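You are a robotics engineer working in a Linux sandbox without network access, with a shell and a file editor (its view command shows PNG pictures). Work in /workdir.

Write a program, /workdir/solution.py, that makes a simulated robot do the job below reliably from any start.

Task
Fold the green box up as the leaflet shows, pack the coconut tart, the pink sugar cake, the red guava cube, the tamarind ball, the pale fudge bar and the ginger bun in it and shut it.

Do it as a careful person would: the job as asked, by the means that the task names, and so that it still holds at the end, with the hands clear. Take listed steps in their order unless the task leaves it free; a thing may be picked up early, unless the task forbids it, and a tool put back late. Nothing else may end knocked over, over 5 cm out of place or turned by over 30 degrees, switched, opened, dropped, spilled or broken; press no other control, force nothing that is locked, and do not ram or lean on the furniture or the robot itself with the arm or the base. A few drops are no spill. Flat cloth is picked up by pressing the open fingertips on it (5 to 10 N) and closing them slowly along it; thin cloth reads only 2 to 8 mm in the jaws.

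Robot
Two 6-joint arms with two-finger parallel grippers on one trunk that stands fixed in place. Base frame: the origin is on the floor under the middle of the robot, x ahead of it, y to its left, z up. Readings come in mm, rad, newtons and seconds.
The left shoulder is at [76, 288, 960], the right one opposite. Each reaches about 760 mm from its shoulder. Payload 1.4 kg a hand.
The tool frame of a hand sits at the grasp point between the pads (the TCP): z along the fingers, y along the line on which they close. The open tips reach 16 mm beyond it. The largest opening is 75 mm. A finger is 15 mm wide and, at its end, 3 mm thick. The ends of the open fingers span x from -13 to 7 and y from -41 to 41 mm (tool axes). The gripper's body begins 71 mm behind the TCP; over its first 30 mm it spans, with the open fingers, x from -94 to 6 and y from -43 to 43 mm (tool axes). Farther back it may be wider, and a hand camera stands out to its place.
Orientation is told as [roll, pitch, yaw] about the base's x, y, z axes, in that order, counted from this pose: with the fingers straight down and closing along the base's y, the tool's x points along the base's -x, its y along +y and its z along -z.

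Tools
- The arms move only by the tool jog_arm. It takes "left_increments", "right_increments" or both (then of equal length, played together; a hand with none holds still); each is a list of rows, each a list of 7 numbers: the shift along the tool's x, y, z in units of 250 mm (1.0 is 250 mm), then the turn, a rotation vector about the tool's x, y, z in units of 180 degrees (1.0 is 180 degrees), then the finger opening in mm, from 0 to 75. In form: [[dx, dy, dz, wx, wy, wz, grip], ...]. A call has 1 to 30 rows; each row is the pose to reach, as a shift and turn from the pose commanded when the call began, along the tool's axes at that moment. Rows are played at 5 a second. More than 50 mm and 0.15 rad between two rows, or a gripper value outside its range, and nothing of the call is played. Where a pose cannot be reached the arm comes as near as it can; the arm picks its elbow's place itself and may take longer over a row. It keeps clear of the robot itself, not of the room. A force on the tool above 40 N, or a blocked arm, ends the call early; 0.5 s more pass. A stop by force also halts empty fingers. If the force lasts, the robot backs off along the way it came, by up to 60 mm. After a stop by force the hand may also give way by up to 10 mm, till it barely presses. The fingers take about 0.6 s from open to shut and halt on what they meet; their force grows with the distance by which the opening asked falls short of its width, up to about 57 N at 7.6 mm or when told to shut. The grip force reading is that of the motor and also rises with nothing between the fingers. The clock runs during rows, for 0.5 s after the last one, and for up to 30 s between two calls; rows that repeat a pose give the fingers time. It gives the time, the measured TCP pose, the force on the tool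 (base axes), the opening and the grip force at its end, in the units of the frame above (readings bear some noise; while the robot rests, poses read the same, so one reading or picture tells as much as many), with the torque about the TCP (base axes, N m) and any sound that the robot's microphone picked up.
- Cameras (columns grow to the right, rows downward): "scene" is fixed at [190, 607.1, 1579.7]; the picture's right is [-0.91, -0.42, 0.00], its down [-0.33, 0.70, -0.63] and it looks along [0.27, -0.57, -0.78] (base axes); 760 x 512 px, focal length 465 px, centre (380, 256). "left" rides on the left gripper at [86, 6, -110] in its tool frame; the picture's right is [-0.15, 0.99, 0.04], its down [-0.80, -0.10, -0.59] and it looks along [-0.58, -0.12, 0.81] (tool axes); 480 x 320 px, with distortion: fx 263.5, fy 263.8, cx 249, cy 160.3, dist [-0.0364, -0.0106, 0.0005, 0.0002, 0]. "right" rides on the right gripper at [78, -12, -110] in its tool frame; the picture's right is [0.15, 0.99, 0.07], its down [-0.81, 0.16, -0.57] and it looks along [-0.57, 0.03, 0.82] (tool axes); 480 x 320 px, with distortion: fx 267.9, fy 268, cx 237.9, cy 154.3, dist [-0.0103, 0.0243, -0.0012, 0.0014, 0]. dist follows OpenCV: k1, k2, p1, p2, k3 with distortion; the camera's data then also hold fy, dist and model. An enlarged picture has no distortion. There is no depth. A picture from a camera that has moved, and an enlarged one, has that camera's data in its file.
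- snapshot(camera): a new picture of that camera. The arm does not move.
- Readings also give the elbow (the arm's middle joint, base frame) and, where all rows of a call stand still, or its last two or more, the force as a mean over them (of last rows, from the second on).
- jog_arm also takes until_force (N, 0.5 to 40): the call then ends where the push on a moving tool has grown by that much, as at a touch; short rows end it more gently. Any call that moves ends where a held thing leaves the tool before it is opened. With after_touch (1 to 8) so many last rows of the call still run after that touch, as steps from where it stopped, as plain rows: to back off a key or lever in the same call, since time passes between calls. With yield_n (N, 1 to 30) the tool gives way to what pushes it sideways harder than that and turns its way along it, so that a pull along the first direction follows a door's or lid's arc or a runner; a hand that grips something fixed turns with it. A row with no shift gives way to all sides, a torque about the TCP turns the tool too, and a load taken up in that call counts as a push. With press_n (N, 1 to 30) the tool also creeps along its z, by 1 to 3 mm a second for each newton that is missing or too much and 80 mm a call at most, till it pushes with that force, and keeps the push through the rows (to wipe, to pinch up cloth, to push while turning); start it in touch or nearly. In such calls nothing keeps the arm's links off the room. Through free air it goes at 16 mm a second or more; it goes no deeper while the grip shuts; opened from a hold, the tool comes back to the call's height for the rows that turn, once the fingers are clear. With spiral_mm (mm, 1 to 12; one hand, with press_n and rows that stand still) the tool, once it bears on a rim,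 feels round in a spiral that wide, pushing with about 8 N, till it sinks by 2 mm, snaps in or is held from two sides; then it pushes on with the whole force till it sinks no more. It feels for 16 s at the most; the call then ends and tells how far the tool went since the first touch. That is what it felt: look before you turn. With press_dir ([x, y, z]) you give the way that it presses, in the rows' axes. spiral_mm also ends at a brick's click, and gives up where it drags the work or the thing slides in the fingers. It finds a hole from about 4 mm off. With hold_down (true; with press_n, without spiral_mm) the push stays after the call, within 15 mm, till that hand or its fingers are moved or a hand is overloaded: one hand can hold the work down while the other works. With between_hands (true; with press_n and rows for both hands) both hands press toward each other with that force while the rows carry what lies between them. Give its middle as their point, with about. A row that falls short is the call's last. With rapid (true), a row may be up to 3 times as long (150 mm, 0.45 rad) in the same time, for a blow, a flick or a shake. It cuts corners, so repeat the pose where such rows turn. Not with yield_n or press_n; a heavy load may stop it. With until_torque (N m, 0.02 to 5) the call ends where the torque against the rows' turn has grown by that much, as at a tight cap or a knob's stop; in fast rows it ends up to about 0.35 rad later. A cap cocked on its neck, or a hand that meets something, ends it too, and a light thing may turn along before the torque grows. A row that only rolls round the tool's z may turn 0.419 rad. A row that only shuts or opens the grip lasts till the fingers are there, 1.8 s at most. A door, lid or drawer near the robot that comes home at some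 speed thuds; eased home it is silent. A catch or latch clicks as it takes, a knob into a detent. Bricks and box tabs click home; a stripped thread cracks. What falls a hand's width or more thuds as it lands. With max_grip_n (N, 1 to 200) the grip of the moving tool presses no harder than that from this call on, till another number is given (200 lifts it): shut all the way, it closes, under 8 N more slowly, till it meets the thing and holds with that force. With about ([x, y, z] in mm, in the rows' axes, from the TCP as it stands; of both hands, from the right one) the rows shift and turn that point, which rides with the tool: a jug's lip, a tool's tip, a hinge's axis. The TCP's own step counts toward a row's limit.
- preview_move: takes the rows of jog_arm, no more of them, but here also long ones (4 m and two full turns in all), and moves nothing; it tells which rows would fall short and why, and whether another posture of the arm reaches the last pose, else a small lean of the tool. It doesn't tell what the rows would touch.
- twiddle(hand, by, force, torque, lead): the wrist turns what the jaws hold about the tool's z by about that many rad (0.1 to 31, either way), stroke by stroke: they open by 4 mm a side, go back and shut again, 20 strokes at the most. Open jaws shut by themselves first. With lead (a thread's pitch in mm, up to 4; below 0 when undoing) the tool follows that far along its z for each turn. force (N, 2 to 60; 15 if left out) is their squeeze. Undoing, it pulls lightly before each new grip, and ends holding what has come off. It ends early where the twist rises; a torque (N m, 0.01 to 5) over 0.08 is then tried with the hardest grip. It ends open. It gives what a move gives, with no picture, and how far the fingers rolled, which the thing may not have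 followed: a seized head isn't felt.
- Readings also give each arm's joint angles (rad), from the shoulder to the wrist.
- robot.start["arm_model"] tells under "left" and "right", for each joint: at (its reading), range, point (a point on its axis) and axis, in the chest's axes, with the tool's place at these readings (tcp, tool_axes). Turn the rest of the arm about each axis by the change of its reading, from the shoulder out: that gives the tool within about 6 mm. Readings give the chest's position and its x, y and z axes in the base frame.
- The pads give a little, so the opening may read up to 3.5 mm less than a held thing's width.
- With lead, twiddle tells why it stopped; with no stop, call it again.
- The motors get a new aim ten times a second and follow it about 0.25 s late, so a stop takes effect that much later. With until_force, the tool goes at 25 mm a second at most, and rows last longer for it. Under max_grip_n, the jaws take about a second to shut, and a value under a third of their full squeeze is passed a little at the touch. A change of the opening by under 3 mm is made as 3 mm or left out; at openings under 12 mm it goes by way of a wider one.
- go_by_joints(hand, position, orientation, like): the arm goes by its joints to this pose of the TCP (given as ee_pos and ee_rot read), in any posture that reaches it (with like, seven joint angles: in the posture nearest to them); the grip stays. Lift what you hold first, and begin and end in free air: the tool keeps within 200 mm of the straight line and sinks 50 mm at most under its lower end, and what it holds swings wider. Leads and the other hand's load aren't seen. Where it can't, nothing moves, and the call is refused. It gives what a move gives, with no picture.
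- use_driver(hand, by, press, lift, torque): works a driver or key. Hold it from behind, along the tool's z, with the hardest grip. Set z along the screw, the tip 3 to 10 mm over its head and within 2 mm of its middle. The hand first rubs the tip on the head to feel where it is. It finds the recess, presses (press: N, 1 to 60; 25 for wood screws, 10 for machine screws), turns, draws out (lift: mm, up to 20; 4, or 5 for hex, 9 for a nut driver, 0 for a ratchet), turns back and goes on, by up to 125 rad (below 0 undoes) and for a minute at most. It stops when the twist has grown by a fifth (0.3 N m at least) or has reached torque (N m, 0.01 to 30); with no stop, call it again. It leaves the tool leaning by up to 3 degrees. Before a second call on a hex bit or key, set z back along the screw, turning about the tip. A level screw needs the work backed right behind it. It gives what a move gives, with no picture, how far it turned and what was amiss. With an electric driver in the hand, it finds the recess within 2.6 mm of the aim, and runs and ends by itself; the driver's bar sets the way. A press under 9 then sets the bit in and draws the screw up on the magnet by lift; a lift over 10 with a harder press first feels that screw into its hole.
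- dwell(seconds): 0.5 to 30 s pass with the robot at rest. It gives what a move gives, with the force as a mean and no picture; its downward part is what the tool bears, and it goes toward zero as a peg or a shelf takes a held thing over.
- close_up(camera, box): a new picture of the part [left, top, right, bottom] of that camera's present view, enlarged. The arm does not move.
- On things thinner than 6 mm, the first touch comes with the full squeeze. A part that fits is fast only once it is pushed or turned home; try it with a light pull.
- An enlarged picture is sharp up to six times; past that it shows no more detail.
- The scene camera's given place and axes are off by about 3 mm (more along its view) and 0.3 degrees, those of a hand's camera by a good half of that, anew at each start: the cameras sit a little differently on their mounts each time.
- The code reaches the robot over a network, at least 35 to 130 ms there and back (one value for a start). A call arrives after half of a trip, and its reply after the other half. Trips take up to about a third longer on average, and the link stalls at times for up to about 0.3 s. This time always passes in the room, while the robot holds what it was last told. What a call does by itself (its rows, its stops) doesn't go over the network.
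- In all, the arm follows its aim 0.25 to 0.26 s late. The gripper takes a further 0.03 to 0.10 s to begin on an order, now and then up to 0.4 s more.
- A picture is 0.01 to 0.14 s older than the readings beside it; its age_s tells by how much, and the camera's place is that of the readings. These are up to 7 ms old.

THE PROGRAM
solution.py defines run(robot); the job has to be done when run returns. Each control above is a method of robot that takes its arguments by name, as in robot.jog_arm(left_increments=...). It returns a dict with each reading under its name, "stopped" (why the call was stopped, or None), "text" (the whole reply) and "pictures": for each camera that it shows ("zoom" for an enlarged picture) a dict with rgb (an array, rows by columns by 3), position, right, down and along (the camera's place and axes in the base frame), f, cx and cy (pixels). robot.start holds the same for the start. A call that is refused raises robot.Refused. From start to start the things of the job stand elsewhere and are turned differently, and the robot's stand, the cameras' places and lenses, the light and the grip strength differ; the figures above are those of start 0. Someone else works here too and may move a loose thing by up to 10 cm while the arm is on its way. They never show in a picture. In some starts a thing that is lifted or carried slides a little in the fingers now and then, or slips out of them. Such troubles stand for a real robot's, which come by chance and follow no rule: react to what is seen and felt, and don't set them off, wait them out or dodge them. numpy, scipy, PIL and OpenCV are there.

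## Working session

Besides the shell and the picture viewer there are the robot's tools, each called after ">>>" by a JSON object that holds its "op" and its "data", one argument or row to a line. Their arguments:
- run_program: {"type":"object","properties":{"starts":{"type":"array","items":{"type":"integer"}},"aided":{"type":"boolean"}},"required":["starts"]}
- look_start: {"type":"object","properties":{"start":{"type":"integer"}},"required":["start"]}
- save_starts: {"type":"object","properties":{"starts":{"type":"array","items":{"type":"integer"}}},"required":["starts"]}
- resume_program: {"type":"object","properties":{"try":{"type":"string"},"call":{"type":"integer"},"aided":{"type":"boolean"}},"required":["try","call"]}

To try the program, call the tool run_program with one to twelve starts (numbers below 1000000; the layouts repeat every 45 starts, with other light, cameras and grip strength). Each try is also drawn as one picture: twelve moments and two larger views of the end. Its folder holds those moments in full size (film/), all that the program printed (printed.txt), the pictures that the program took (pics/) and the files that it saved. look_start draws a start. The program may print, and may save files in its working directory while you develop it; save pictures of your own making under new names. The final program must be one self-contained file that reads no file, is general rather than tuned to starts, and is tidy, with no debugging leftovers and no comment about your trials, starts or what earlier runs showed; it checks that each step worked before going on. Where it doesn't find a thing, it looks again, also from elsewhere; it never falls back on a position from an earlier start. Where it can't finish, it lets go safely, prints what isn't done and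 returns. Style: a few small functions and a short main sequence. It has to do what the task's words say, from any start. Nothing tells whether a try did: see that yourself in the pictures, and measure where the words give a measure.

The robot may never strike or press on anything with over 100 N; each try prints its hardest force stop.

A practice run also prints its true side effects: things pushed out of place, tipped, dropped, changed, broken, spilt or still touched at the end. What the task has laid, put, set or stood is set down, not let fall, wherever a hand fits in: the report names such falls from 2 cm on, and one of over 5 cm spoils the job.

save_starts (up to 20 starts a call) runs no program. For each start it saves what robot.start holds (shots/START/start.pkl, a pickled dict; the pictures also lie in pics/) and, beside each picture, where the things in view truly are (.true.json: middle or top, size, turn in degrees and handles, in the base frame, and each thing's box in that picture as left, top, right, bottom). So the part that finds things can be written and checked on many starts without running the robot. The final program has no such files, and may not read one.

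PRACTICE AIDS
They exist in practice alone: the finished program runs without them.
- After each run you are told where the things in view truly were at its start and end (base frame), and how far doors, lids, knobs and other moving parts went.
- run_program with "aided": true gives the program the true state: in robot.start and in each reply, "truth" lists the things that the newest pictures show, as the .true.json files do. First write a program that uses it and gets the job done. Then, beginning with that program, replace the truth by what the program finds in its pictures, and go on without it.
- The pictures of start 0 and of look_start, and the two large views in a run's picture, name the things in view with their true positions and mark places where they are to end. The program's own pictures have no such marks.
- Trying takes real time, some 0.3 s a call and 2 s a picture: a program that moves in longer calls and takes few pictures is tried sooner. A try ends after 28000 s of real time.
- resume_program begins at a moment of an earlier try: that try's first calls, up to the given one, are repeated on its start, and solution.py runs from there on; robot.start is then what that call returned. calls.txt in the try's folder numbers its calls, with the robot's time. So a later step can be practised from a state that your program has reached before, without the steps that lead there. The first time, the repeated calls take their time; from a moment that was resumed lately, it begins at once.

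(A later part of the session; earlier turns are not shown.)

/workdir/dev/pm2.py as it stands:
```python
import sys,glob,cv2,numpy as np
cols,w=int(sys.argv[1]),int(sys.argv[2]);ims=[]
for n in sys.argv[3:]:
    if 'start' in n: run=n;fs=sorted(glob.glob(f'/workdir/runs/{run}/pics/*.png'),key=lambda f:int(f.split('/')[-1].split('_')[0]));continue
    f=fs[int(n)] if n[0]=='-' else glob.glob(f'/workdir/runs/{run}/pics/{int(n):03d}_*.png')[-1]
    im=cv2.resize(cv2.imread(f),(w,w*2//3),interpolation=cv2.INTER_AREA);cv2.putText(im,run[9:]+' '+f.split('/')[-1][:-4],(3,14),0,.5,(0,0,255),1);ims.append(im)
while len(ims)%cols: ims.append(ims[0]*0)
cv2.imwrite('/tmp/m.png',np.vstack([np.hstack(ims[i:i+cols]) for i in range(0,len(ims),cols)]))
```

>>> {"op": "run_program", "data": {
  "starts": [227,268,239,250,233,245,256,261]
}}

```text
start 227: the program ran to its end; ended at 2258 s after 1136 calls; force stops 0; side effects: none; picture: runs/178_start227/film.png
truly, at the start (base frame, mm): green box middle [454.0, 43.0, 740.0], turned 21.0 degrees; coconut tart middle [495.0, -316.0, 753.0], turned 88.0 degrees; green box inside top [453.0, 44.0, 742.0], turned 21.0 degrees; pink sugar cake middle [440.0, -214.0, 755.0], turned 171.0 degrees; red guava cube middle [369.0, -251.0, 755.0], turned -102.0 degrees; tamarind ball middle [427.0, -287.0, 757.0], turned 91.0 degrees; pale fudge bar middle [538.0, -268.0, 752.0], turned 150.0 degrees; ginger bun middle [393.0, -175.0, 755.0], turned 69.0 degrees; green box left side middle [334.0, -4.0, 740.0], turned to 0.0 degrees (shut 90.0, open 0.0); green box left back ear middle [298.0, 92.0, 740.0], turned to 0.0 degrees (shut 90.0, open 0.0); green box left front ear middle [373.0, -102.0, 740.0], turned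 to 0.0 degrees (shut 90.0, open 0.0); green box left lid wing middle [270.0, 190.0, 740.0], turned to 0.0 degrees (shut 90.0, open 0.0); green box back wall middle [417.0, 139.0, 740.0], turned to -0.0 degrees (shut 90.0, open 0.0); green box front wall middle [491.0, -53.0, 740.0], turned to -0.0 degrees (shut 90.0, open 0.0); green box lid middle [381.0, 230.0, 740.0], turned to 0.0 degrees (shut 90.0, open 0.0); baking tray middle [446.0, -262.0, 743.0], turned -112.0 degrees
truly, at the end (base frame, mm): green box middle [421.0, 202.0, 740.0], turned 67.0 degrees; coconut tart middle [440.0, 166.0, 752.0], turned -147.0 degrees; green box inside top [419.0, 203.0, 742.0], turned 67.0 degrees; pink sugar cake middle [412.0, 124.0, 754.0], turned -65.0 degrees; red guava cube middle [398.0, 255.0, 754.0], turned 31.0 degrees; tamarind ball middle [463.0, 223.0, 757.0], turned -153.0 degrees; pale fudge bar middle [387.0, 194.0, 752.0], turned -55.0 degrees; ginger bun middle [358.0, 144.0, 754.0], turned 168.0 degrees; green box right back ear middle [380.0, 308.0, 762.0], turned to 89.4 degrees (shut 90.0, open 0.0); green box back wall middle [344.0, 234.0, 762.0], turned to 87.4 degrees (shut 90.0, open 0.0); green box right side middle [462.0, 301.0, 762.0], turned to 89.9 degrees (shut 90.0, open 0.0); green box lid middle [414.0, 205.0, 780.0], turned to 95.1 degrees (shut 90.0, open 0.0); baking tray middle [447.0, -257.0, 743.0], turned -112.0 degrees; green box left back ear middle [316.0, 157.0, 762.0], turned to 89.4 degrees (shut 90.0, open 0.0); green box wall top middle [493.0, 172.0, 784.0], turned to 81.5 degrees (shut 90.0, open 0.0); green box lid flap middle [482.0, 176.0, 760.0], turned to 95.3 degrees (shut 90.0, open 0.0)
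truly, parts that move: green box left side turns from 90 (shut) to 0 (open) degrees: 0 at the start, 0 to 139.7 on the way, 89.9 at the end; green box left back ear turns from 90 (shut) to 0 (open) degrees: 0 at the start, -8.2 to 148.6 on the way, 89.4 at the end; green box left front ear turns from 90 (shut) to 0 (open) degrees: 0 at the start, -7.9 to 149.3 on the way, 89.5 at the end; green box left lid wing turns from 90 (shut) to 0 (open) degrees: 0 at the start, 0 to 97.6 on the way, 87.5 at the end; green box back wall turns from 90 (shut) to 0 (open) degrees: -0 at the start, -1.2 to 90.6 on the way, 87.4 at the end; green box front wall turns from 90 (shut) to 0 (open) degrees: -0 at the start, -2 to 91.2 on the way, 89.4 at the end; green box lid turns from 90 (shut) to 0 (open) degrees: 0 at the start, -0.5 to 95.1 on the way, 95.1 at the end; green box wall top turns from 90 (shut) to 0 (open) degrees: -0 at the start, -0.1 to 97.4 on the way, 81.5 at the end
pack: only 5 sweets are seen in the box
The box is folded, packed and shut.

start 268: the program ran to its end; ended at 1790 s after 919 calls; force stops 2, the hardest at 42 N; side effects: none; picture: runs/178_start268/film.png
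truly, at the start (base frame, mm): green box middle [381.0, 201.0, 742.0], turned -3.0 degrees; coconut tart middle [410.0, -196.0, 754.0], turned 173.0 degrees; green box inside top [381.0, 203.0, 743.0], turned -3.0 degrees; pink sugar cake middle [490.0, -192.0, 755.0], turned -12.0 degrees; red guava cube middle [421.0, -126.0, 758.0], turned 174.0 degrees; tamarind ball middle [519.0, -110.0, 758.0], turned -84.0 degrees; pale fudge bar middle [420.0, -66.0, 755.0], turned 171.0 degrees; ginger bun middle [514.0, -34.0, 755.0], turned 44.0 degrees; green box left front ear middle [248.0, 102.0, 742.0], turned to 0.0 degrees (shut 90.0, open 0.0); green box front wall middle [376.0, 98.0, 742.0], turned to -0.0 degrees (shut 90.0, open 0.0); green box wall top middle [375.0, 73.0, 742.0], turned to -0.0 degrees (shut 90.0, open 0.0); green box left side middle [253.0, 207.0, 742.0], turned to 0.0 degrees (shut 90.0, open 0.0); green box inner wall middle [374.0, 49.0, 742.0], turned to 0.0 degrees (shut 90.0, open 0.0); green box left back ear middle [258.0, 310.0, 742.0], turned to 0.0 degrees (shut 90.0, open 0.0); green box back wall middle [386.0, 304.0, 742.0], turned to -0.0 degrees (shut 90.0, open 0.0); green box right front ear middle [504.0, 89.0, 742.0], turned to 0.0 degrees (shut 90.0, open 0.0)
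truly, at the end (base frame, mm): green box middle [399.0, 222.0, 742.0], turned 62.0 degrees; coconut tart middle [397.0, 287.0, 753.0], turned -28.0 degrees; green box inside top [397.0, 223.0, 743.0], turned 62.0 degrees; pink sugar cake middle [389.0, 158.0, 754.0], turned 122.0 degrees; red guava cube middle [365.0, 236.0, 757.0], turned -150.0 degrees; tamarind ball middle [448.0, 254.0, 757.0], turned 7.0 degrees; pale fudge bar middle [339.0, 184.0, 754.0], turned -67.0 degrees; ginger bun middle [416.0, 209.0, 754.0], turned 131.0 degrees; green box right back ear middle [367.0, 331.0, 763.0], turned to 89.6 degrees (shut 90.0, open 0.0); green box back wall middle [326.0, 260.0, 764.0], turned to 90.0 degrees (shut 90.0, open 0.0); green box right lid wing middle [444.0, 314.0, 765.0], turned to 87.5 degrees (shut 90.0, open 0.0); green box right side middle [448.0, 316.0, 764.0], turned to 89.8 degrees (shut 90.0, open 0.0); green box lid middle [394.0, 224.0, 782.0], turned to 92.3 degrees (shut 90.0, open 0.0); green box left back ear middle [293.0, 184.0, 764.0], turned to 93.6 degrees (shut 90.0, open 0.0); green box wall top middle [468.0, 185.0, 786.0], turned to 80.2 degrees (shut 90.0, open 0.0); green box lid flap middle [459.0, 190.0, 762.0], turned to 98.8 degrees (shut 90.0, open 0.0)
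truly, parts that move: green box left front ear turns from 90 (shut) to 0 (open) degrees: 0 at the start, -0.4 to 148.5 on the way, 89.5 at the end; green box front wall turns from 90 (shut) to 0 (open) degrees: -0 at the start, -2.8 to 91 on the way, 89.4 at the end; green box wall top turns from 90 (shut) to 0 (open) degrees: -0 at the start, -0.1 to 98.7 on the way, 80.2 at the end; green box left side turns from 90 (shut) to 0 (open) degrees: 0 at the start, 0 to 130.9 on the way, 89.5 at the end; green box inner wall turns from 90 (shut) to 0 (open) degrees: 0 at the start, 0 to 111.6 on the way, 98.7 at the end; green box left back ear turns from 90 (shut) to 0 (open) degrees: 0 at the start, -0.4 to 148.3 on the way, 93.6 at the end; green box back wall turns from 90 (shut) to 0 (open) degrees: -0 at the start, -0.9 to 90 on the way, 90 at the end; green box right front ear turns from 90 (shut) to 0 (open) degrees: 0 at the start, -25.4 to 149.5 on the way, 89.5 at the end
wings_up: the left hand cannot reach [530. 380. 824.]
shut: the card does not give way
The box is folded, packed and shut.

start 239: the program ran to its end; ended at 1733 s after 863 calls; force stops 1, the hardest at 40 N; side effects: none; picture: runs/178_start239/film.png
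truly, at the start (base frame, mm): green box middle [464.0, 297.0, 737.0], turned -10.0 degrees; coconut tart middle [483.0, -5.0, 750.0], turned -5.0 degrees; green box inside top [464.0, 299.0, 738.0], turned -10.0 degrees; pink sugar cake middle [421.0, -9.0, 751.0], turned -67.0 degrees; red guava cube middle [515.0, -72.0, 753.0], turned 156.0 degrees; tamarind ball middle [467.0, -114.0, 755.0], turned -103.0 degrees; pale fudge bar middle [563.0, -117.0, 750.0], turned 143.0 degrees; ginger bun middle [507.0, -195.0, 752.0], turned 134.0 degrees; green box left front ear middle [319.0, 217.0, 737.0], turned to 0.0 degrees (shut 90.0, open 0.0); green box inner wall middle [436.0, 147.0, 737.0], turned to 0.0 degrees (shut 90.0, open 0.0); green box wall top middle [441.0, 171.0, 737.0], turned to -0.0 degrees (shut 90.0, open 0.0); green box front wall middle [445.0, 196.0, 737.0], turned to -0.0 degrees (shut 90.0, open 0.0); green box left side middle [338.0, 321.0, 737.0], turned to 0.0 degrees (shut 90.0, open 0.0); green box right front ear middle [571.0, 171.0, 737.0], turned to 0.0 degrees (shut 90.0, open 0.0); green box right side middle [590.0, 274.0, 737.0], turned to 0.0 degrees (shut 90.0, open 0.0); green box left back ear middle [356.0, 421.0, 737.0], turned to 0.0 degrees (shut 90.0, open 0.0)
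truly, at the end (base frame, mm): green box middle [410.0, 203.0, 737.0], turned 68.0 degrees; coconut tart middle [413.0, 138.0, 749.0], turned 76.0 degrees; green box inside top [408.0, 203.0, 738.0], turned 68.0 degrees; pink sugar cake middle [433.0, 197.0, 749.0], turned -56.0 degrees; red guava cube middle [376.0, 215.0, 751.0], turned -143.0 degrees; tamarind ball middle [397.0, 273.0, 753.0], turned -6.0 degrees; pale fudge bar middle [357.0, 160.0, 748.0], turned -59.0 degrees; ginger bun middle [454.0, 254.0, 750.0], turned -120.0 degrees; green box right back ear middle [369.0, 308.0, 758.0], turned to 92.4 degrees (shut 90.0, open 0.0); green box back wall middle [334.0, 233.0, 759.0], turned to 89.1 degrees (shut 90.0, open 0.0); green box right side middle [449.0, 302.0, 759.0], turned to 89.6 degrees (shut 90.0, open 0.0); green box lid middle [405.0, 205.0, 776.0], turned to 93.4 degrees (shut 90.0, open 0.0); green box left back ear middle [308.0, 155.0, 758.0], turned to 92.4 degrees (shut 90.0, open 0.0); green box wall top middle [483.0, 174.0, 781.0], turned to 80.4 degrees (shut 90.0, open 0.0); green box lid flap middle [473.0, 178.0, 756.0], turned to 97.2 degrees (shut 90.0, open 0.0); green box inner wall middle [479.0, 175.0, 760.0], turned to 98.5 degrees (shut 90.0, open 0.0)
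truly, parts that move: green box left front ear turns from 90 (shut) to 0 (open) degrees: 0 at the start, -0.3 to 148.8 on the way, 89.5 at the end; green box inner wall turns from 90 (shut) to 0 (open) degrees: 0 at the start, 0 to 111.1 on the way, 98.5 at the end; green box wall top turns from 90 (shut) to 0 (open) degrees: -0 at the start, -0.1 to 98.9 on the way, 80.4 at the end; green box front wall turns from 90 (shut) to 0 (open) degrees: -0 at the start, -1.4 to 91 on the way, 89.4 at the end; green box left side turns from 90 (shut) to 0 (open) degrees: 0 at the start, 0 to 133.4 on the way, 89.5 at the end; green box right front ear turns from 90 (shut) to 0 (open) degrees: 0 at the start, -27.2 to 150.7 on the way, 89.7 at the end; green box right side turns from 90 (shut) to 0 (open) degrees: 0 at the start, 0 to 147.3 on the way, 89.6 at the end; green box left back ear turns from 90 (shut) to 0 (open) degrees: 0 at the start, -0.6 to 148.9 on the way, 92.4 at the end
The box is folded, packed and shut.

start 250: the program ran to its end; ended at 2068 s after 987 calls; force stops 0; side effects: none; picture: runs/178_start250/film.png
truly, at the start (base frame, mm): green box middle [474.0, 180.0, 744.0], turned 169.0 degrees; coconut tart middle [628.0, -275.0, 756.0], turned 164.0 degrees; green box inside top [474.0, 178.0, 746.0], turned 169.0 degrees; pink sugar cake middle [677.0, -253.0, 757.0], turned -150.0 degrees; red guava cube middle [664.0, -330.0, 759.0], turned 156.0 degrees; tamarind ball middle [716.0, -348.0, 761.0], turned -3.0 degrees; pale fudge bar middle [746.0, -207.0, 758.0], turned -140.0 degrees; ginger bun middle [768.0, -294.0, 758.0], turned -48.0 degrees; green box right lid wing middle [319.0, 2.0, 744.0], turned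 to 0.0 degrees (shut 90.0, open 0.0); green box right back ear middle [329.0, 104.0, 744.0], turned to 0.0 degrees (shut 90.0, open 0.0); green box lid flap middle [417.0, -110.0, 744.0], turned to 0.0 degrees (shut 90.0, open 0.0); green box lid middle [435.0, -18.0, 744.0], turned to 0.0 degrees (shut 90.0, open 0.0); green box right side middle [348.0, 204.0, 744.0], turned to 0.0 degrees (shut 90.0, open 0.0); green box back wall middle [454.0, 78.0, 744.0], turned to -0.0 degrees (shut 90.0, open 0.0); green box right front ear middle [369.0, 308.0, 744.0], turned to 0.0 degrees (shut 90.0, open 0.0); green box left lid wing middle [551.0, -43.0, 744.0], turned to 0.0 degrees (shut 90.0, open 0.0)
truly, at the end (base frame, mm): green box middle [423.0, 204.0, 744.0], turned 67.0 degrees; coconut tart middle [412.0, 265.0, 756.0], turned -71.0 degrees; green box inside top [422.0, 204.0, 746.0], turned 67.0 degrees; pink sugar cake middle [388.0, 217.0, 757.0], turned -55.0 degrees; red guava cube middle [464.0, 246.0, 759.0], turned -62.0 degrees; tamarind ball middle [371.0, 158.0, 760.0], turned 133.0 degrees; pale fudge bar middle [438.0, 199.0, 757.0], turned -57.0 degrees; ginger bun middle [419.0, 149.0, 757.0], turned 87.0 degrees; green box right back ear middle [384.0, 310.0, 766.0], turned to 89.4 degrees (shut 90.0, open 0.0); green box back wall middle [348.0, 236.0, 766.0], turned to 88.0 degrees (shut 90.0, open 0.0); green box right lid wing middle [460.0, 300.0, 768.0], turned to 87.5 degrees (shut 90.0, open 0.0); green box right side middle [466.0, 301.0, 766.0], turned to 89.9 degrees (shut 90.0, open 0.0); green box lid middle [417.0, 206.0, 784.0], turned to 94.5 degrees (shut 90.0, open 0.0); green box left back ear middle [319.0, 159.0,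 766.0], turned to 90.8 degrees (shut 90.0, open 0.0); green box wall top middle [495.0, 172.0, 788.0], turned to 80.7 degrees (shut 90.0, open 0.0); green box lid flap middle [485.0, 177.0, 764.0], turned to 97.1 degrees (shut 90.0, open 0.0)
truly, parts that move: green box right lid wing turns from 90 (shut) to 0 (open) degrees: 0 at the start, 0 to 98.9 on the way, 87.5 at the end; green box right back ear turns from 90 (shut) to 0 (open) degrees: 0 at the start, -33.9 to 148.8 on the way, 89.4 at the end; green box lid flap turns from 90 (shut) to 0 (open) degrees: 0 at the start, 0 to 164 on the way, 97.1 at the end; green box lid turns from 90 (shut) to 0 (open) degrees: 0 at the start, -0.6 to 94.5 on the way, 94.5 at the end; green box right side turns from 90 (shut) to 0 (open) degrees: 0 at the start, 0 to 149.2 on the way, 89.9 at the end; green box back wall turns from 90 (shut) to 0 (open) degrees: -0 at the start, -0.7 to 89.5 on the way, 88 at the end; green box right front ear turns from 90 (shut) to 0 (open) degrees: 0 at the start, -33.3 to 148.9 on the way, 89.6 at the end; green box left lid wing turns from 90 (shut) to 0 (open) degrees: 0 at the start, 0 to 87.4 on the way, 87.4 at the end
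The box is folded, packed and shut.

start 233: the program ran to its end; ended at 1901 s after 939 calls; force stops 0; side effects: none; picture: runs/178_start233/film.png
truly, at the start (base frame, mm): green box middle [430.0, 141.0, 749.0], turned -12.0 degrees; coconut tart middle [546.0, -231.0, 761.0], turned -2.0 degrees; green box inside top [430.0, 143.0, 750.0], turned -12.0 degrees; pink sugar cake middle [673.0, -105.0, 763.0], turned -110.0 degrees; red guava cube middle [628.0, -146.0, 764.0], turned -73.0 degrees; tamarind ball middle [654.0, -203.0, 765.0], turned 122.0 degrees; pale fudge bar middle [600.0, -297.0, 763.0], turned 15.0 degrees; ginger bun middle [712.0, -173.0, 763.0], turned -160.0 degrees; green box left front ear middle [283.0, 64.0, 749.0], turned to 0.0 degrees (shut 90.0, open 0.0); green box left side middle [304.0, 168.0, 749.0], turned to 0.0 degrees (shut 90.0, open 0.0); green box wall top middle [403.0, 16.0, 749.0], turned to -0.0 degrees (shut 90.0, open 0.0); green box inner wall middle [398.0, -8.0, 749.0], turned to 0.0 degrees (shut 90.0, open 0.0); green box front wall middle [408.0, 40.0, 749.0], turned to -0.0 degrees (shut 90.0, open 0.0); green box left back ear middle [326.0, 268.0, 749.0], turned to 0.0 degrees (shut 90.0, open 0.0); green box right front ear middle [533.0, 12.0, 749.0], turned to 0.0 degrees (shut 90.0, open 0.0); green box back wall middle [451.0, 242.0, 749.0], turned to -0.0 degrees (shut 90.0, open 0.0)
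truly, at the end (base frame, mm): green box middle [422.0, 210.0, 749.0], turned 69.0 degrees; coconut tart middle [409.0, 279.0, 760.0], turned 108.0 degrees; green box inside top [421.0, 211.0, 750.0], turned 69.0 degrees; pink sugar cake middle [368.0, 169.0, 762.0], turned 34.0 degrees; red guava cube middle [385.0, 223.0, 763.0], turned 38.0 degrees; tamarind ball middle [443.0, 203.0, 764.0], turned -124.0 degrees; pale fudge bar middle [463.0, 256.0, 762.0], turned 119.0 degrees; ginger bun middle [422.0, 153.0, 762.0], turned -7.0 degrees; green box back wall middle [346.0, 240.0, 770.0], turned to 90.0 degrees (shut 90.0, open 0.0); green box right lid wing middle [457.0, 307.0, 772.0], turned to 87.5 degrees (shut 90.0, open 0.0); green box right side middle [461.0, 310.0, 770.0], turned to 89.9 degrees (shut 90.0, open 0.0); green box lid middle [418.0, 212.0, 788.0], turned to 92.6 degrees (shut 90.0, open 0.0); green box left back ear middle [320.0, 162.0, 770.0], turned to 89.7 degrees (shut 90.0, open 0.0); green box wall top middle [496.0, 182.0, 792.0], turned to 80.9 degrees (shut 90.0, open 0.0); green box lid flap middle [486.0, 186.0, 768.0], turned to 96.7 degrees (shut 90.0, open 0.0); green box inner wall middle [492.0, 183.0, 772.0], turned to 98.1 degrees (shut 90.0, open 0.0)
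truly, parts that move: green box left front ear turns from 90 (shut) to 0 (open) degrees: 0 at the start, -0.4 to 148.6 on the way, 89.6 at the end; green box left side turns from 90 (shut) to 0 (open) degrees: 0 at the start, 0 to 133 on the way, 89.4 at the end; green box wall top turns from 90 (shut) to 0 (open) degrees: -0 at the start, -0.1 to 98.6 on the way, 80.9 at the end; green box inner wall turns from 90 (shut) to 0 (open) degrees: 0 at the start, 0 to 111 on the way, 98.1 at the end; green box front wall turns from 90 (shut) to 0 (open) degrees: -0 at the start, -1 to 90.9 on the way, 89.4 at the end; green box left back ear turns from 90 (shut) to 0 (open) degrees: 0 at the start, -0.3 to 149.2 on the way, 89.7 at the end; green box right front ear turns from 90 (shut) to 0 (open) degrees: 0 at the start, -38.3 to 150.7 on the way, 89.6 at the end; green box back wall turns from 90 (shut) to 0 (open) degrees: -0 at the start, -1.6 to 90.4 on the way, 90 at the end
The box is folded, packed and shut.

start 245: the program ran to its end; ended at 2040 s after 1023 calls; force stops 1, the hardest at 43 N; side effects: none; picture: runs/178_start245/film.png
truly, at the start (base frame, mm): green box middle [444.0, 229.0, 737.0], turned 17.0 degrees; coconut tart middle [675.0, -105.0, 750.0], turned -86.0 degrees; green box inside top [444.0, 231.0, 739.0], turned 17.0 degrees; pink sugar cake middle [696.0, -50.0, 752.0], turned 151.0 degrees; red guava cube middle [594.0, -126.0, 752.0], turned 165.0 degrees; tamarind ball middle [604.0, -26.0, 755.0], turned -62.0 degrees; pale fudge bar middle [540.0, -158.0, 750.0], turned 1.0 degrees; ginger bun middle [542.0, -68.0, 752.0], turned 132.0 degrees; green box left side middle [322.0, 192.0, 737.0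], turned to 0.0 degrees (shut 90.0, open 0.0); green box left front ear middle [353.0, 91.0, 737.0], turned to 0.0 degrees (shut 90.0, open 0.0); green box front wall middle [475.0, 131.0, 737.0], turned to -0.0 degrees (shut 90.0, open 0.0); green box left back ear middle [292.0, 290.0, 737.0], turned to 0.0 degrees (shut 90.0, open 0.0); green box wall top middle [482.0, 107.0, 737.0], turned to -0.0 degrees (shut 90.0, open 0.0); green box inner wall middle [489.0, 83.0, 737.0], turned to 0.0 degrees (shut 90.0, open 0.0); green box back wall middle [414.0, 328.0, 737.0], turned to -0.0 degrees (shut 90.0, open 0.0); green box right side middle [567.0, 267.0, 737.0], turned to 0.0 degrees (shut 90.0, open 0.0)
truly, at the end (base frame, mm): green box middle [367.0, 169.0, 737.0], turned 0.0 degrees; coconut tart middle [370.0, 155.0, 749.0], turned -51.0 degrees; green box inside top [367.0, 170.0, 739.0], turned 0.0 degrees; pink sugar cake middle [310.0, 151.0, 751.0], turned 151.0 degrees; red guava cube middle [308.0, 209.0, 751.0], turned -128.0 degrees; tamarind ball middle [429.0, 154.0, 753.0], turned -37.0 degrees; pale fudge bar middle [366.0, 209.0, 749.0], turned 58.0 degrees; ginger bun middle [427.0, 212.0, 751.0], turned 159.0 degrees; green box lid flap middle [366.0, 396.0, 866.0], turned to 97.5 degrees (shut 90.0, open 0.0); green box left lid wing middle [254.0, 341.0, 821.0], turned to 51.2 degrees (shut 90.0, open 0.0); green box lid middle [366.0, 347.0, 809.0], turned to -0.3 degrees (shut 90.0, open 0.0); green box right lid wing middle [479.0, 341.0, 821.0], turned to 52.1 degrees (shut 90.0, open 0.0); green box left back ear middle [284.0, 248.0, 759.0], turned to 86.7 degrees (shut 90.0, open 0.0); green box back wall middle [367.0,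 268.0, 750.0], turned to 36.7 degrees (shut 90.0, open 0.0); green box right back ear middle [449.0, 249.0, 759.0], turned to 85.0 degrees (shut 90.0, open 0.0); green box left side middle [260.0, 169.0, 759.0], turned to 88.6 degrees (shut 90.0, open 0.0)
truly, parts that move: green box left side turns from 90 (shut) to 0 (open) degrees: 0 at the start, 0 to 134.3 on the way, 88.6 at the end; green box left front ear turns from 90 (shut) to 0 (open) degrees: 0 at the start, -0.7 to 149.7 on the way, 89.5 at the end; green box front wall turns from 90 (shut) to 0 (open) degrees: -0 at the start, -1.5 to 91.2 on the way, 89.4 at the end; green box left back ear turns from 90 (shut) to 0 (open) degrees: 0 at the start, -2 to 147.9 on the way, 86.7 at the end; green box wall top turns from 90 (shut) to 0 (open) degrees: -0 at the start, -0.1 to 99 on the way, 81.2 at the end; green box inner wall turns from 90 (shut) to 0 (open) degrees: 0 at the start, 0 to 107 on the way, 97.7 at the end; green box back wall turns from 90 (shut) to 0 (open) degrees: -0 at the start, -0.9 to 79.6 on the way, 36.7 at the end; green box right side turns from 90 (shut) to 0 (open) degrees: 0 at the start, 0 to 147.9 on the way, 89.8 at the end
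pack: only 5 sweets are seen in the box
pack: only 5 sweets are seen in the box
pack: only 5 sweets are seen in the box
pack: only 5 sweets are seen in the box
pack: only 5 sweets are seen in the box
pack: only 5 sweets are seen in the box
Not done: pack, lid_over, shut

start 256: the program ran to its end; ended at 1811 s after 928 calls; force stops 0; side effects: none; picture: runs/178_start256/film.png
truly, at the start (base frame, mm): green box middle [400.0, 261.0, 745.0], turned 5.0 degrees; coconut tart middle [446.0, -160.0, 758.0], turned 139.0 degrees; green box inside top [400.0, 263.0, 746.0], turned 5.0 degrees; pink sugar cake middle [522.0, -166.0, 759.0], turned 33.0 degrees; red guava cube middle [506.0, -95.0, 760.0], turned 110.0 degrees; tamarind ball middle [431.0, -92.0, 761.0], turned -155.0 degrees; pale fudge bar middle [426.0, -10.0, 757.0], turned 52.0 degrees; ginger bun middle [503.0, 30.0, 758.0], turned 80.0 degrees; green box left front ear middle [282.0, 145.0, 745.0], turned to 0.0 degrees (shut 90.0, open 0.0); green box left side middle [272.0, 250.0, 745.0], turned to 0.0 degrees (shut 90.0, open 0.0); green box wall top middle [411.0, 133.0, 745.0], turned to -0.0 degrees (shut 90.0, open 0.0); green box inner wall middle [413.0, 109.0, 745.0], turned to 0.0 degrees (shut 90.0, open 0.0); green box front wall middle [409.0, 158.0, 745.0], turned to -0.0 degrees (shut 90.0, open 0.0); green box left back ear middle [264.0, 352.0, 745.0], turned to 0.0 degrees (shut 90.0, open 0.0); baking tray middle [468.0, -77.0, 748.0], turned 4.0 degrees; green box right front ear middle [537.0, 167.0, 745.0], turned to 0.0 degrees (shut 90.0, open 0.0)
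truly, at the end (base frame, mm): green box middle [414.0, 203.0, 745.0], turned 62.0 degrees; coconut tart middle [394.0, 280.0, 757.0], turned -124.0 degrees; green box inside top [413.0, 204.0, 746.0], turned 62.0 degrees; pink sugar cake middle [423.0, 203.0, 758.0], turned 118.0 degrees; red guava cube middle [343.0, 172.0, 759.0], turned -155.0 degrees; tamarind ball middle [367.0, 228.0, 760.0], turned -64.0 degrees; pale fudge bar middle [450.0, 258.0, 756.0], turned 113.0 degrees; ginger bun middle [405.0, 139.0, 757.0], turned -147.0 degrees; green box right back ear middle [383.0, 312.0, 766.0], turned to 91.6 degrees (shut 90.0, open 0.0); green box back wall middle [341.0, 241.0, 766.0], turned to 88.7 degrees (shut 90.0, open 0.0); green box right lid wing middle [458.0, 296.0, 768.0], turned to 87.4 degrees (shut 90.0, open 0.0); green box right side middle [463.0, 298.0, 766.0], turned to 89.6 degrees (shut 90.0, open 0.0); green box lid middle [409.0, 206.0, 784.0], turned to 93.8 degrees (shut 90.0, open 0.0); green box left back ear middle [307.0, 166.0, 766.0], turned to 91.7 degrees (shut 90.0, open 0.0); green box wall top middle [484.0, 167.0, 788.0], turned to 80.8 degrees (shut 90.0, open 0.0); green box lid flap middle [474.0, 172.0, 764.0], turned to 97.0 degrees (shut 90.0, open 0.0)
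truly, parts that move: green box left front ear turns from 90 (shut) to 0 (open) degrees: 0 at the start, -8.6 to 149.1 on the way, 89.5 at the end; green box left side turns from 90 (shut) to 0 (open) degrees: 0 at the start, 0 to 140.1 on the way, 89.6 at the end; green box wall top turns from 90 (shut) to 0 (open) degrees: -0 at the start, -0.1 to 98.9 on the way, 80.8 at the end; green box inner wall turns from 90 (shut) to 0 (open) degrees: 0 at the start, 0 to 109.1 on the way, 98.1 at the end; green box front wall turns from 90 (shut) to 0 (open) degrees: -0 at the start, -1.5 to 91.2 on the way, 89.4 at the end; green box left back ear turns from 90 (shut) to 0 (open) degrees: 0 at the start, -8.9 to 149.6 on the way, 91.7 at the end; green box right front ear turns from 90 (shut) to 0 (open) degrees: 0 at the start, -27.8 to 149.8 on the way, 89.5 at the end; green box left lid wing turns from 90 (shut) to 0 (open) degrees: 0 at the start, 0 to 97.9 on the way, 87.4 at the end
The box is folded, packed and shut.

start 261: the program ran to its end; ended at 1839 s after 880 calls; force stops 1, the hardest at 40 N; side effects: none; picture: runs/178_start261/film.png
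truly, at the start (base frame, mm): green box middle [384.0, 104.0, 732.0], turned 1.0 degrees; coconut tart middle [454.0, -250.0, 745.0], turned -74.0 degrees; green box inside top [384.0, 106.0, 733.0], turned 1.0 degrees; pink sugar cake middle [428.0, -175.0, 746.0], turned -107.0 degrees; red guava cube middle [397.0, -269.0, 746.0], turned -114.0 degrees; tamarind ball middle [343.0, -227.0, 748.0], turned 67.0 degrees; pale fudge bar middle [293.0, -319.0, 745.0], turned -48.0 degrees; ginger bun middle [292.0, -235.0, 747.0], turned 114.0 degrees; green box left front ear middle [259.0, -4.0, 732.0], turned to 0.0 degrees (shut 90.0, open 0.0); green box left side middle [256.0, 101.0, 732.0], turned to 0.0 degrees (shut 90.0, open 0.0); green box front wall middle [387.0, 1.0, 732.0], turned to -0.0 degrees (shut 90.0, open 0.0); green box wall top middle [387.0, -24.0, 732.0], turned to -0.0 degrees (shut 90.0, open 0.0); green box inner wall middle [388.0, -48.0, 732.0], turned to 0.0 degrees (shut 90.0, open 0.0); green box left back ear middle [254.0, 204.0, 732.0], turned to 0.0 degrees (shut 90.0, open 0.0); baking tray middle [362.0, -243.0, 734.0], turned 118.0 degrees; green box back wall middle [381.0, 207.0, 732.0], turned to -0.0 degrees (shut 90.0, open 0.0)
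truly, at the end (base frame, mm): green box middle [402.0, 212.0, 732.0], turned 67.0 degrees; coconut tart middle [346.0, 172.0, 744.0], turned 44.0 degrees; green box inside top [401.0, 212.0, 733.0], turned 67.0 degrees; pink sugar cake middle [365.0, 227.0, 745.0], turned 38.0 degrees; red guava cube middle [386.0, 274.0, 745.0], turned 31.0 degrees; tamarind ball middle [400.0, 150.0, 747.0], turned 179.0 degrees; pale fudge bar middle [442.0, 255.0, 744.0], turned 117.0 degrees; ginger bun middle [419.0, 201.0, 746.0], turned -175.0 degrees; green box right back ear middle [363.0, 318.0, 753.0], turned to 90.1 degrees (shut 90.0, open 0.0); green box back wall middle [327.0, 244.0, 753.0], turned to 90.6 degrees (shut 90.0, open 0.0); green box right lid wing middle [441.0, 307.0, 756.0], turned to 87.5 degrees (shut 90.0, open 0.0); green box right side middle [444.0, 310.0, 753.0], turned to 90.0 degrees (shut 90.0, open 0.0); green box lid middle [398.0, 213.0, 773.0], turned to 91.0 degrees (shut 90.0, open 0.0); baking tray middle [362.0, -243.0, 734.0], turned 118.0 degrees; green box left back ear middle [300.0, 166.0, 753.0], turned to 94.0 degrees (shut 90.0, open 0.0); green box wall top middle [475.0, 181.0, 775.0], turned to 80.4 degrees (shut 90.0, open 0.0)
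truly, parts that move: green box left front ear turns from 90 (shut) to 0 (open) degrees: 0 at the start, -2.5 to 149.9 on the way, 89.5 at the end; green box left side turns from 90 (shut) to 0 (open) degrees: 0 at the start, 0 to 136.2 on the way, 89.3 at the end; green box front wall turns from 90 (shut) to 0 (open) degrees: -0 at the start, -2.2 to 91.1 on the way, 89.4 at the end; green box wall top turns from 90 (shut) to 0 (open) degrees: -0 at the start, -0.1 to 98.5 on the way, 80.4 at the end; green box inner wall turns from 90 (shut) to 0 (open) degrees: 0 at the start, 0 to 110.4 on the way, 98.5 at the end; green box left back ear turns from 90 (shut) to 0 (open) degrees: 0 at the start, -2.6 to 148.2 on the way, 94 at the end; green box back wall turns from 90 (shut) to 0 (open) degrees: -0 at the start, -0.8 to 90.6 on the way, 90.6 at the end; green box left lid wing turns from 90 (shut) to 0 (open) degrees: 0 at the start, 0 to 96.9 on the way, 87.4 at the end
The box is folded, packed and shut.
```

```bash
cd /workdir; cat src/f_pack.py; ls runs/178_start245/pics | tail -30
```

```text
# ---------------------------------------------------------------- packing

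# Tint is log(red / green), log(green / blue). Size and middle are those of the coloured part.
Kind = namedtuple("Kind", "tint size middle round")
KINDS = {"coconut tart": Kind((0.28, 0.5), (45, 45, 20), 10, True),
         "pink sugar cake": Kind((0.4, -0.17), (41, 35, 10), 18, False),
         "red guava cube": Kind((0.75, -0.06), (34, 32, 24), 12, False),
         "tamarind ball": Kind((0.25, 0.3), (36, 36, 27), 13, True),
         "pale fudge bar": Kind((0.11, 0.28), (46, 26, 21), 10, False),
         "ginger bun": Kind((0.33, 0.85), (48, 48, 23), 11, True)}
Sweet = namedtuple("Sweet", "name p yaw whole")
FLOOR = 3.5  # of the baking tray
GENTLE = 2  # the grip on a sweet
SLOTS = [(x, y) for y in (36, -23) for x in (58, 0, -58)]


def patches(chart):
    """The patches of a chart that are wide enough for a sweet, parted at their necks."""
    cores, count = ndimage.label(ndimage.distance_transform_edt(chart) > 6.5, np.ones((3, 3)))
    gap, nearest = ndimage.distance_transform_edt(cores == 0, return_indices=True)
    labels = cores[tuple(nearest)] * chart * (gap < 14)
    return [labels == label + 1 for label in range(count)]


def halves(blob, tints):
    """The parts of a patch that has two colours."""
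    colours = tints[:, blob]
    shade = ndimage.uniform_filter(np.tensordot(np.linalg.eigh(np.cov(colours))[1][:, 1], tints, 1), 3)
    lighter = shade > np.percentile(shade[blob], [12, 88]).mean()
    return patches(blob & lighter) + patches(blob & ~lighter)


def sweets_in(view, table):
    """The sweets in a view, as patches warmer than what lies around them. A whole one shows just its outline."""
    grid = np.moveaxis(np.mgrid[180:840:1.5, -680:400:1.5, :1], 0, -1)[:, :, 0]
    pixels = view.project(grid + (table + FLOOR + 12) * Z)
    clear = sample(view.clear, pixels) > 0
    red, green, blue = (np.log(sample(plane, pixels, 1) + 0.01) for plane in np.moveaxis(view.rgb, 2, 0))
    warmth = cv2.medianBlur((red - np.minimum(green, blue)) * (red > green) * clear, 3)
    warmth = ndimage.white_tophat(warmth, 45)
    chart = ndimage.binary_fill_holes(warmth > np.clip(0.36 * ndimage.maximum_filter(warmth, 13), 0.12, 0.23))
    tints = np.array([red - green, green - blue])

    def named(blob):
        tint = np.median(tints[:, blob], axis=1)
        misfit, name, p, yaw = min(matched(view, pixels[blob], tint, name, table) for name in KINDS)
        return misfit, Sweet(name, p, yaw, misfit < 6.5 and clear[ndimage.binary_dilation(blob)].all())

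    for blob in patches(chart):
        blob = ndimage.binary_opening(ndimage.binary_fill_holes(blob & (warmth > 0.52 * np.median(warmth[blob]))))
        found = [named(blob)]
        if found[0][0] > 11:  # one sweet may stand behind another
            found = [part for part in map(named, halves(blob, tints)) if part[0] < min(10, found[0][0] - 4)] or found
        yield from (sweet for misfit, sweet in found if misfit < 15)


def matched(view, spots, tint, name, table):
    """How badly a blob fits a kind of sweet, with the place and turn that fit best."""
    kind, directions = KINDS[name], polar(np.arange(0, 180, 10))
    points = view.on_level(spots, table + FLOOR + kind.middle)
    p, yaws = points.mean(0), np.arange(0, 1 if kind.round else 180, 4)
    shape = np.array(list(itertools.product(np.linspace(-1, 1, 6 if kind.round else 2), repeat=3)))
    shape = (unit(shape) if kind.round else shape) * kind.size / 2
    shadows = np.array([view.on_level(view.project(p + shape @ turn(Z, yaw).T), p[2]) for yaw in yaws])
    excess = np.ptp(points[:, :2] @ directions, axis=0) - np.ptp(shadows[..., :2] @ directions, axis=1)
    misfits = excess.std(1) + 0.4 * np.abs(excess.mean(1))
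    hue = np.log(complex(*tint) / complex(*kind.tint))
    return misfits.min() + np.hypot(3 * hue.real, 10 * hue.imag), name, p, yaws[misfits.argmin()]


def bearing(arm, point):
    return np.degrees(np.arctan2(*(point - arm.points[0])[1::-1]))


def inside(box, sweet):
    return (np.abs((sweet.p - box.place.origin) @ box.place.R)[:2] < [113, 86]).all()


def view_of(arm, target, height):
    """A picture of a point on the table from as straight above as the arm gets."""
    back = -heading(bearing(arm, target))
    above = target + height * Z + max(0, 245 - target[0]) * X
    ways = (gaze(arm, target, above + gap * back, back) for gap in range(20, 400, 15))
    arm.swing(first(arm, (way for way in ways if way.p[2] > target[2] + 70 and arm.clears_trunk(way))))
    return hand_view(arm)


def searching_views(right, box):
    """Views of the table from near to far, and last from the fixed camera."""
    floor = box.place.origin * Z
    for spot in ((370, -150), (480, -150), (600, -170), (690, -190), (450, -400), (590, -430),
                 (340, 10), (500, 30), (300, -200), (320, -430), (690, -420)):
        yield view_of(right, floor + [*spot, 15], 270)
    rest(right, 1.2)
    yield scene_view(right.robot, floor + list(itertools.product((270, 760), (-520, 60), [0])))


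def grasps(arm, middle, floor, least, turns=range(-90, 91, 6)):
    """Ways to hold a thing from all sides, each with the least lean that is within reach."""
    outward, aslant = bearing(arm, middle), np.interp(middle[0], [222, 250], [9, 0])  # away from the trunk
    for yaw in outward + np.array(turns):
        for tilt in range(least, 50, 3):
            R, height = turn(Y, aslant) @ turn(Z, yaw) @ turn(Y, -tilt) @ DOWN, floor + 0.09 * tilt + 0.3 * aslant
            way = Way(middle + (height - middle[2]) / R[2, 2] * R[:, 2] + 3 * R[:, 0], R, 0)
            steps = 5 * heading(outward), 60 * Z - 15 * R[:, 2]
            if all(arm.solve(way._replace(p=way.p + step)) is not None for step in steps):
                if all(arm.clears_trunk(backed(arm, way, *step)) for step in ((0, 0), (55, 20))):
                    yield yaw, tilt, way
                break


def backed(arm, way, back, up):
    return shifted(arm, way, up * Z - back * way.R[:, 2])


def second_look(right, sweet, table):
    """The step from where a sweet was thought to be to the line on which it is seen, or None if it is not there."""
    view = hand_view(right)
    for seen in sorted(sweets_in(view, table), key=lambda other: apart(other.p, sweet.p))[:1]:
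        sight, gap = unit(seen.p - view.p), apart(seen.p, sweet.p)
        step = np.cross(sight, np.cross(seen.p - sweet.p, sight))
        if gap < 16 or gap < 32 and np.linalg.norm(step) < 10:
            return np.clip(step, -16 + 12 * Z, 16 - 12 * Z) * seen.whole
    return None


def take(right, way):
    right.settle(backed(right, way, 18, 15), 3)
    right.settle(way, 3)
    right.grip(0, GENTLE, 2.4)
    right.settle(backed(right, right.way, 0, 5), 2.5)  # fingers that rub on the tray or its rim do not shut
    for _ in range(4):
        width = right.width
        right.grip(0, GENTLE, 0.2)
        if width - right.width < 0.5:
            break


def pick(right, box, sweet, others, choices):
    """Take a sweet lightly by two sides that are free. Gives the hand's lean, or None if it needs a new look."""
    kind, table = KINDS[sweet.name], box.place.origin[2]

    def cost(yaw, tilt, way):
        skew = 0 if kind.round else abs((yaw - sweet.yaw + 45) % 90 - 45)
        tips = way.p + np.outer([-0.5, 0.5], span(yaw) * way.R[:, 1])
        crowded = np.maximum(0, [KINDS[other.name].size[0] / 2 + 14 - apart(tips, other.p) for other in others]).sum()
        repeated = sum(apart(way.p, old.p) < 25 and abs(way.R[:, 1] @ old.R[:, 1]) > 0.9 for old in box.tried)
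        return tilt + skew + 4 * crowded + 12 * repeated + 0.3 * span(yaw) + 0.1 * abs(yaw - bearing(right, way.p))

    def span(yaw):
        return min(75, 20 + (kind.size[0] if kind.round else np.abs(polar(yaw - sweet.yaw + 90)) @ kind.size[:2]))

    yaw, tilt, way = min(choices, key=lambda choice: cost(*choice))
    familiar = any(apart(way.p, old.p) < 15 for old in box.tried)
    box.tried.append(way)
    right.swing(backed(right, way._replace(grip=75), 55, 20))
    right.settle(backed(right, way._replace(grip=75), 32, 14), 4)
    step = second_look(right, sweet, table)
    if step is not None:
        way = shifted(right, way, step)
    elif not familiar:
        return None
    take(right, way._replace(grip=span(yaw)))
    return tilt


def berth(right, box, slot, tilt=0):
    """The lean and the way point for setting a sweet down in a slot, clear of the front wall."""
    least = min(tilt, 39 if slot[1] < 0 else 30)
    choices = list(grasps(right, box.place.at(*slot, CARD + 11), box.place.origin[2] + CARD + 1, least, (-12, 0, 12)))
    if not choices:
        raise Trouble("the right hand cannot reach into the box")
    return min(choices, key=lambda choice: choice[1] + 0.2 * abs(choice[0] - 55))[1:]


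def put(right, way):
    right.swing(backed(right, way, 15, 55))
    right.settle(backed(right, way, 0, 32), 3)
    if right.width > 12:
        right.settle(way, 3)
    right.taken_at = None
    right.grip(right.width + 9, GENTLE)
    right.go(backed(right, right.way, 28, 8), backed(right, right.way, 32, 66))


def transfer(right, box, way):
    """Lift the held sweet and set it down. If it slips out, the hand goes up and it is looked for again."""
    right.taken_at = right.way
    try:
        right.go(backed(right, right.way, 0, 16), backed(right, right.way, 25, 42), speed=80, wait=0.6)
        if right.width > 12:
            box.cleared.append(right.taken_at)
            put(right, way)
    except Trouble as trouble:
        if "left the tool" not in str(trouble):
            raise
        right.taken_at = None
        right.go(backed(right, right.way._replace(grip=60), 40, 35))
    right.taken_at = None
    right.grip(75, GENTLE, 0)


def packed(left, box):
    """How many sweets the left hand's camera sees in the box, and the points that they cover."""
    view = survey(left, box, (8, 8), slant=5, side=100, distance=335)
    rest(left, 0.8)
    grid = np.moveaxis(np.mgrid[-102:102:1.5, -72:90:1.5, :1], 0, -1)[:, :, 0]
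    pixels = view.project(box.place.at(0, 0, 18) + grid @ box.place.R.T)
    redness = sample(np.log(view.rgb[..., 0] / view.rgb[..., 1]), pixels, 1)
    chart = sample(view.clear, pixels) & (redness > 0.25 * np.percentile(redness, 25))
    chart = ndimage.binary_opening(chart, iterations=3)
    return len(patches(chart)), grid[chart]


def loose_in(view, box, point):
    """The sweets outside the box, by their distance from a point. They lie not far from those taken before."""
    sweets = [sweet for sweet in sweets_in(view, box.place.origin[2]) if sweet.p[0] > TRUNK[0] + 25
              and not inside(box, sweet) and all(apart(sweet.p, way.p) < 340 for way in box.cleared)]
    return sorted(sweets, key=lambda sweet: apart(sweet.p, point))


def sightings(right, box):
    """Loose sweets that a second look from nearby bears out, each followed by its neighbours."""
    for view in searching_views(right, box):
        for guess in loose_in(view, box, right.points[0]):
            try:
                near = loose_in(view_of(right, guess.p, 205), box, guess.p)
            except Trouble:
                continue
            if near and apart(near[0].p, guess.p) < 30:
                yield near


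def draw_tray(right, box, far, *others):
    """Slide the baking tray a little into reach, with the fingertips pressed on a spot that was cleared."""
    spots = [way for way in box.cleared if way.R[2, 2] < -0.76 and all(apart(way.p, s.p) > 48 for s in (far, *others))]
    inward, step = X if far.p[0] < 290 else -heading(bearing(right, far.p)), min(30, 40 - box.tray_drawn)
    if not spots or step < 6:
        raise Trouble(f"the {far.name} is out of reach")
    begin = min(spots, key=lambda way: apart(way.p, far.p + 100 * inward))._replace(grip=30)
    end, force = begin._replace(p=begin.p + step * inward), 8 * inward - 13 * Z
    right.swing(backed(right, begin, 30, 30))
    right.settle(begin, 3)
    box.tray_drawn += step
    right.go(begin._replace(force=force), end._replace(force=force), speed=30, wait=0.4)
    right.go(end, backed(right, end, 30, 30))
    for sweet in loose_in(view_of(right, far.p, 205), box, far.p + step / 2 * inward)[:1]:
        box.tray_drawn -= np.clip(step - apart(sweet.p, far.p), -10, step - 5)  # the fingers may have slipped


def fetch(right, box, slot):
    """Go for the nearest loose sweet, to bring it to a slot. Tells whether there was one."""
    floor, least, beyond = box.place.origin[2] + FLOOR, max(0, berth(right, box, slot)[0] - 6), []
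    for sweet, *others in sightings(right, box):
        choices = list(grasps(right, np.r_[sweet.p[:2], floor + 11], floor + 2, least))
        if not choices:
            beyond.append([sweet, *others])
        elif sum(apart(sweet.p, old.p) < 25 for old in box.tried) < 4:
            tilt = pick(right, box, sweet, others, choices)
            if tilt is not None:
                transfer(right, box, berth(right, box, slot, tilt)[1])
            return True
    if beyond:
        draw_tray(right, box, *min(beyond, key=lambda near: apart(near[0].p, right.points[0])))
    return bool(beyond)


def pack(left, right, box):
    for _ in range(20):
        rest(right, -0.3)
        seen, covered = packed(left, box)
        box.sweets, box.covered = box.sweets + (len(covered) > box.covered + 250), len(covered)
        if box.sweets == len(KINDS):
            return
        slot = max(SLOTS, key=lambda slot: apart(covered, [*slot, 0]).min(initial=24))
        if not fetch(right, box, slot):
            break
    box.tried.clear()
    if seen < len(KINDS):
        raise Trouble(f"only {seen} sweets are seen in the box")
970_left.json
970_left.png
973_left.json
973_left.png
976_right.json
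976_right.png
978_right.json
978_right.png
980_right.json
980_right.png
982_right.json
982_right.png
984_right.json
984_right.png
986_right.json
986_right.png
988_right.json
988_right.png
990_right.json
990_right.png
992_right.json
992_right.png
994_right.json
994_right.png
996_right.json
996_right.png
998_scene.json
998_scene.png
999_zoom.json
999_zoom.png
```

```bash
cd /workdir && cat src/z_main.py; cd dev && python pm2.py 3 480 178_start245 -1 -2 -3 -4 -5 -6 -7 -8 -9
```

```text
# ---------------------------------------------------------------- the job

STEPS = [get_bearings, sides_up, ears_in, front_wall_up, front_wall_over, back_wall_up,
         wings_up, flap_in, set_down, pack, lid_over, shut]


def let_go(arm, box):
    """Put back a held sweet, stop pressing, open the hand and draw it clear."""
    if arm.taken_at:
        worked(box.robot, put, arm, arm.taken_at)
    arm.taken_at = None
    if arm.way.p[2] < box.place.origin[2] + 150:
        worked(box.robot, arm.step, arm.pose()[0] + 2 * Z - arm.way.p, speed=60)
        worked(box.robot, release, arm, 72)
    worked(box.robot, rest, arm, 0.3)


def find_again(left, right, box):
    """Look for the box with the fixed camera, and then with the hand's."""
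    moved = [name for name, i in INDEX.items() if box[name] != box.seen[4 + i]]
    worked(box.robot, overview, left, box, *moved)
    survey(left, box, (0, 170 if box["base"] > 15 else 70 * (box["back"] > 15)), *moved)


def attempt(step, left, right, box, tries=6):
    """Do a step. Where it goes wrong, let go, look at the box and begin the step anew."""
    look = measure_lid if step is shut else find_again
    for box.failures in range(tries):
        if worked(box.robot, step, left, right, box):
            return True
        for arm in [left] if box["base"] > 30 else [right, left]:  # the right hand props a tipped tray
            let_go(arm, box)
        if step is not get_bearings and not any(worked(box.robot, look, left, right, box) for _ in range(2)):
            break
    return False


def run(robot):
    box = Box(robot)
    left, right = Arm(robot, "left", box), Arm(robot, "right", box)
    left.other, right.other = right, left
    undone = [step.__name__ for step in itertools.dropwhile(lambda step: attempt(step, left, right, box), STEPS)]
    for arm in left, right:
        let_go(arm, box)
    print("Not done: " + ", ".join(undone) if undone else "The box is folded, packed and shut.")
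```

```bash
cd /workdir && ls runs/178_start245/pics/*left.png | sed 's/.*\///' | sort -n | tail -32 | tr '\n' ' '; echo; ls runs/178_start227/pics/*left.png | sed 's/.*\///' | sort -n | tail -32 | tr '\n' ' '; grep -n "sweets\b\|covered" src/d_box.py; cat dev/pm2.py
```

```text
516_left.png 526_left.png 535_left.png 544_left.png 567_left.png 569_left.png 580_left.png 590_left.png 600_left.png 610_left.png 627_left.png 636_left.png 650_left.png 653_left.png 685_left.png 714_left.png 749_left.png 784_left.png 817_left.png 830_left.png 862_left.png 896_left.png 899_left.png 933_left.png 936_left.png 970_left.png 973_left.png 1007_left.png 1010_left.png 1044_left.png 1047_left.png 1081_left.png 
535_left.png 546_left.png 555_left.png 566_left.png 576_left.png 592_left.png 594_left.png 605_left.png 615_left.png 624_left.png 635_left.png 654_left.png 664_left.png 677_left.png 680_left.png 712_left.png 741_left.png 770_left.png 798_left.png 827_left.png 839_left.png 872_left.png 901_left.png 930_left.png 960_left.png 998_left.png 1026_left.png 1077_left.png 1080_left.png 1115_left.png 1131_left.png 1141_left.png 9:        self.sweets, self.covered, self.tried, self.cleared, self.tray_drawn = 0, 0, [], [], 0
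import sys,glob,cv2,numpy as np
cols,w=int(sys.argv[1]),int(sys.argv[2]);ims=[]
for n in sys.argv[3:]:
    if 'start' in n: run=n;fs=sorted(glob.glob(f'/workdir/runs/{run}/pics/*.png'),key=lambda f:int(f.split('/')[-1].split('_')[0]));continue
    f=fs[int(n)] if n[0]=='-' else glob.glob(f'/workdir/runs/{run}/pics/{int(n):03d}_*.png')[-1]
    im=cv2.resize(cv2.imread(f),(w,w*2//3),interpolation=cv2.INTER_AREA);cv2.putText(im,run[9:]+' '+f.split('/')[-1][:-4],(3,14),0,.5,(0,0,255),1);ims.append(im)
while len(ims)%cols: ims.append(ims[0]*0)
cv2.imwrite('/tmp/m.png',np.vstack([np.hstack(ims[i:i+cols]) for i in range(0,len(ims),cols)]))
```

```bash
cd /workdir/dev && python pm2.py 3 480 178_start245 653 685 714 749 784 817 830 862 896
```

```text
(no output)
```

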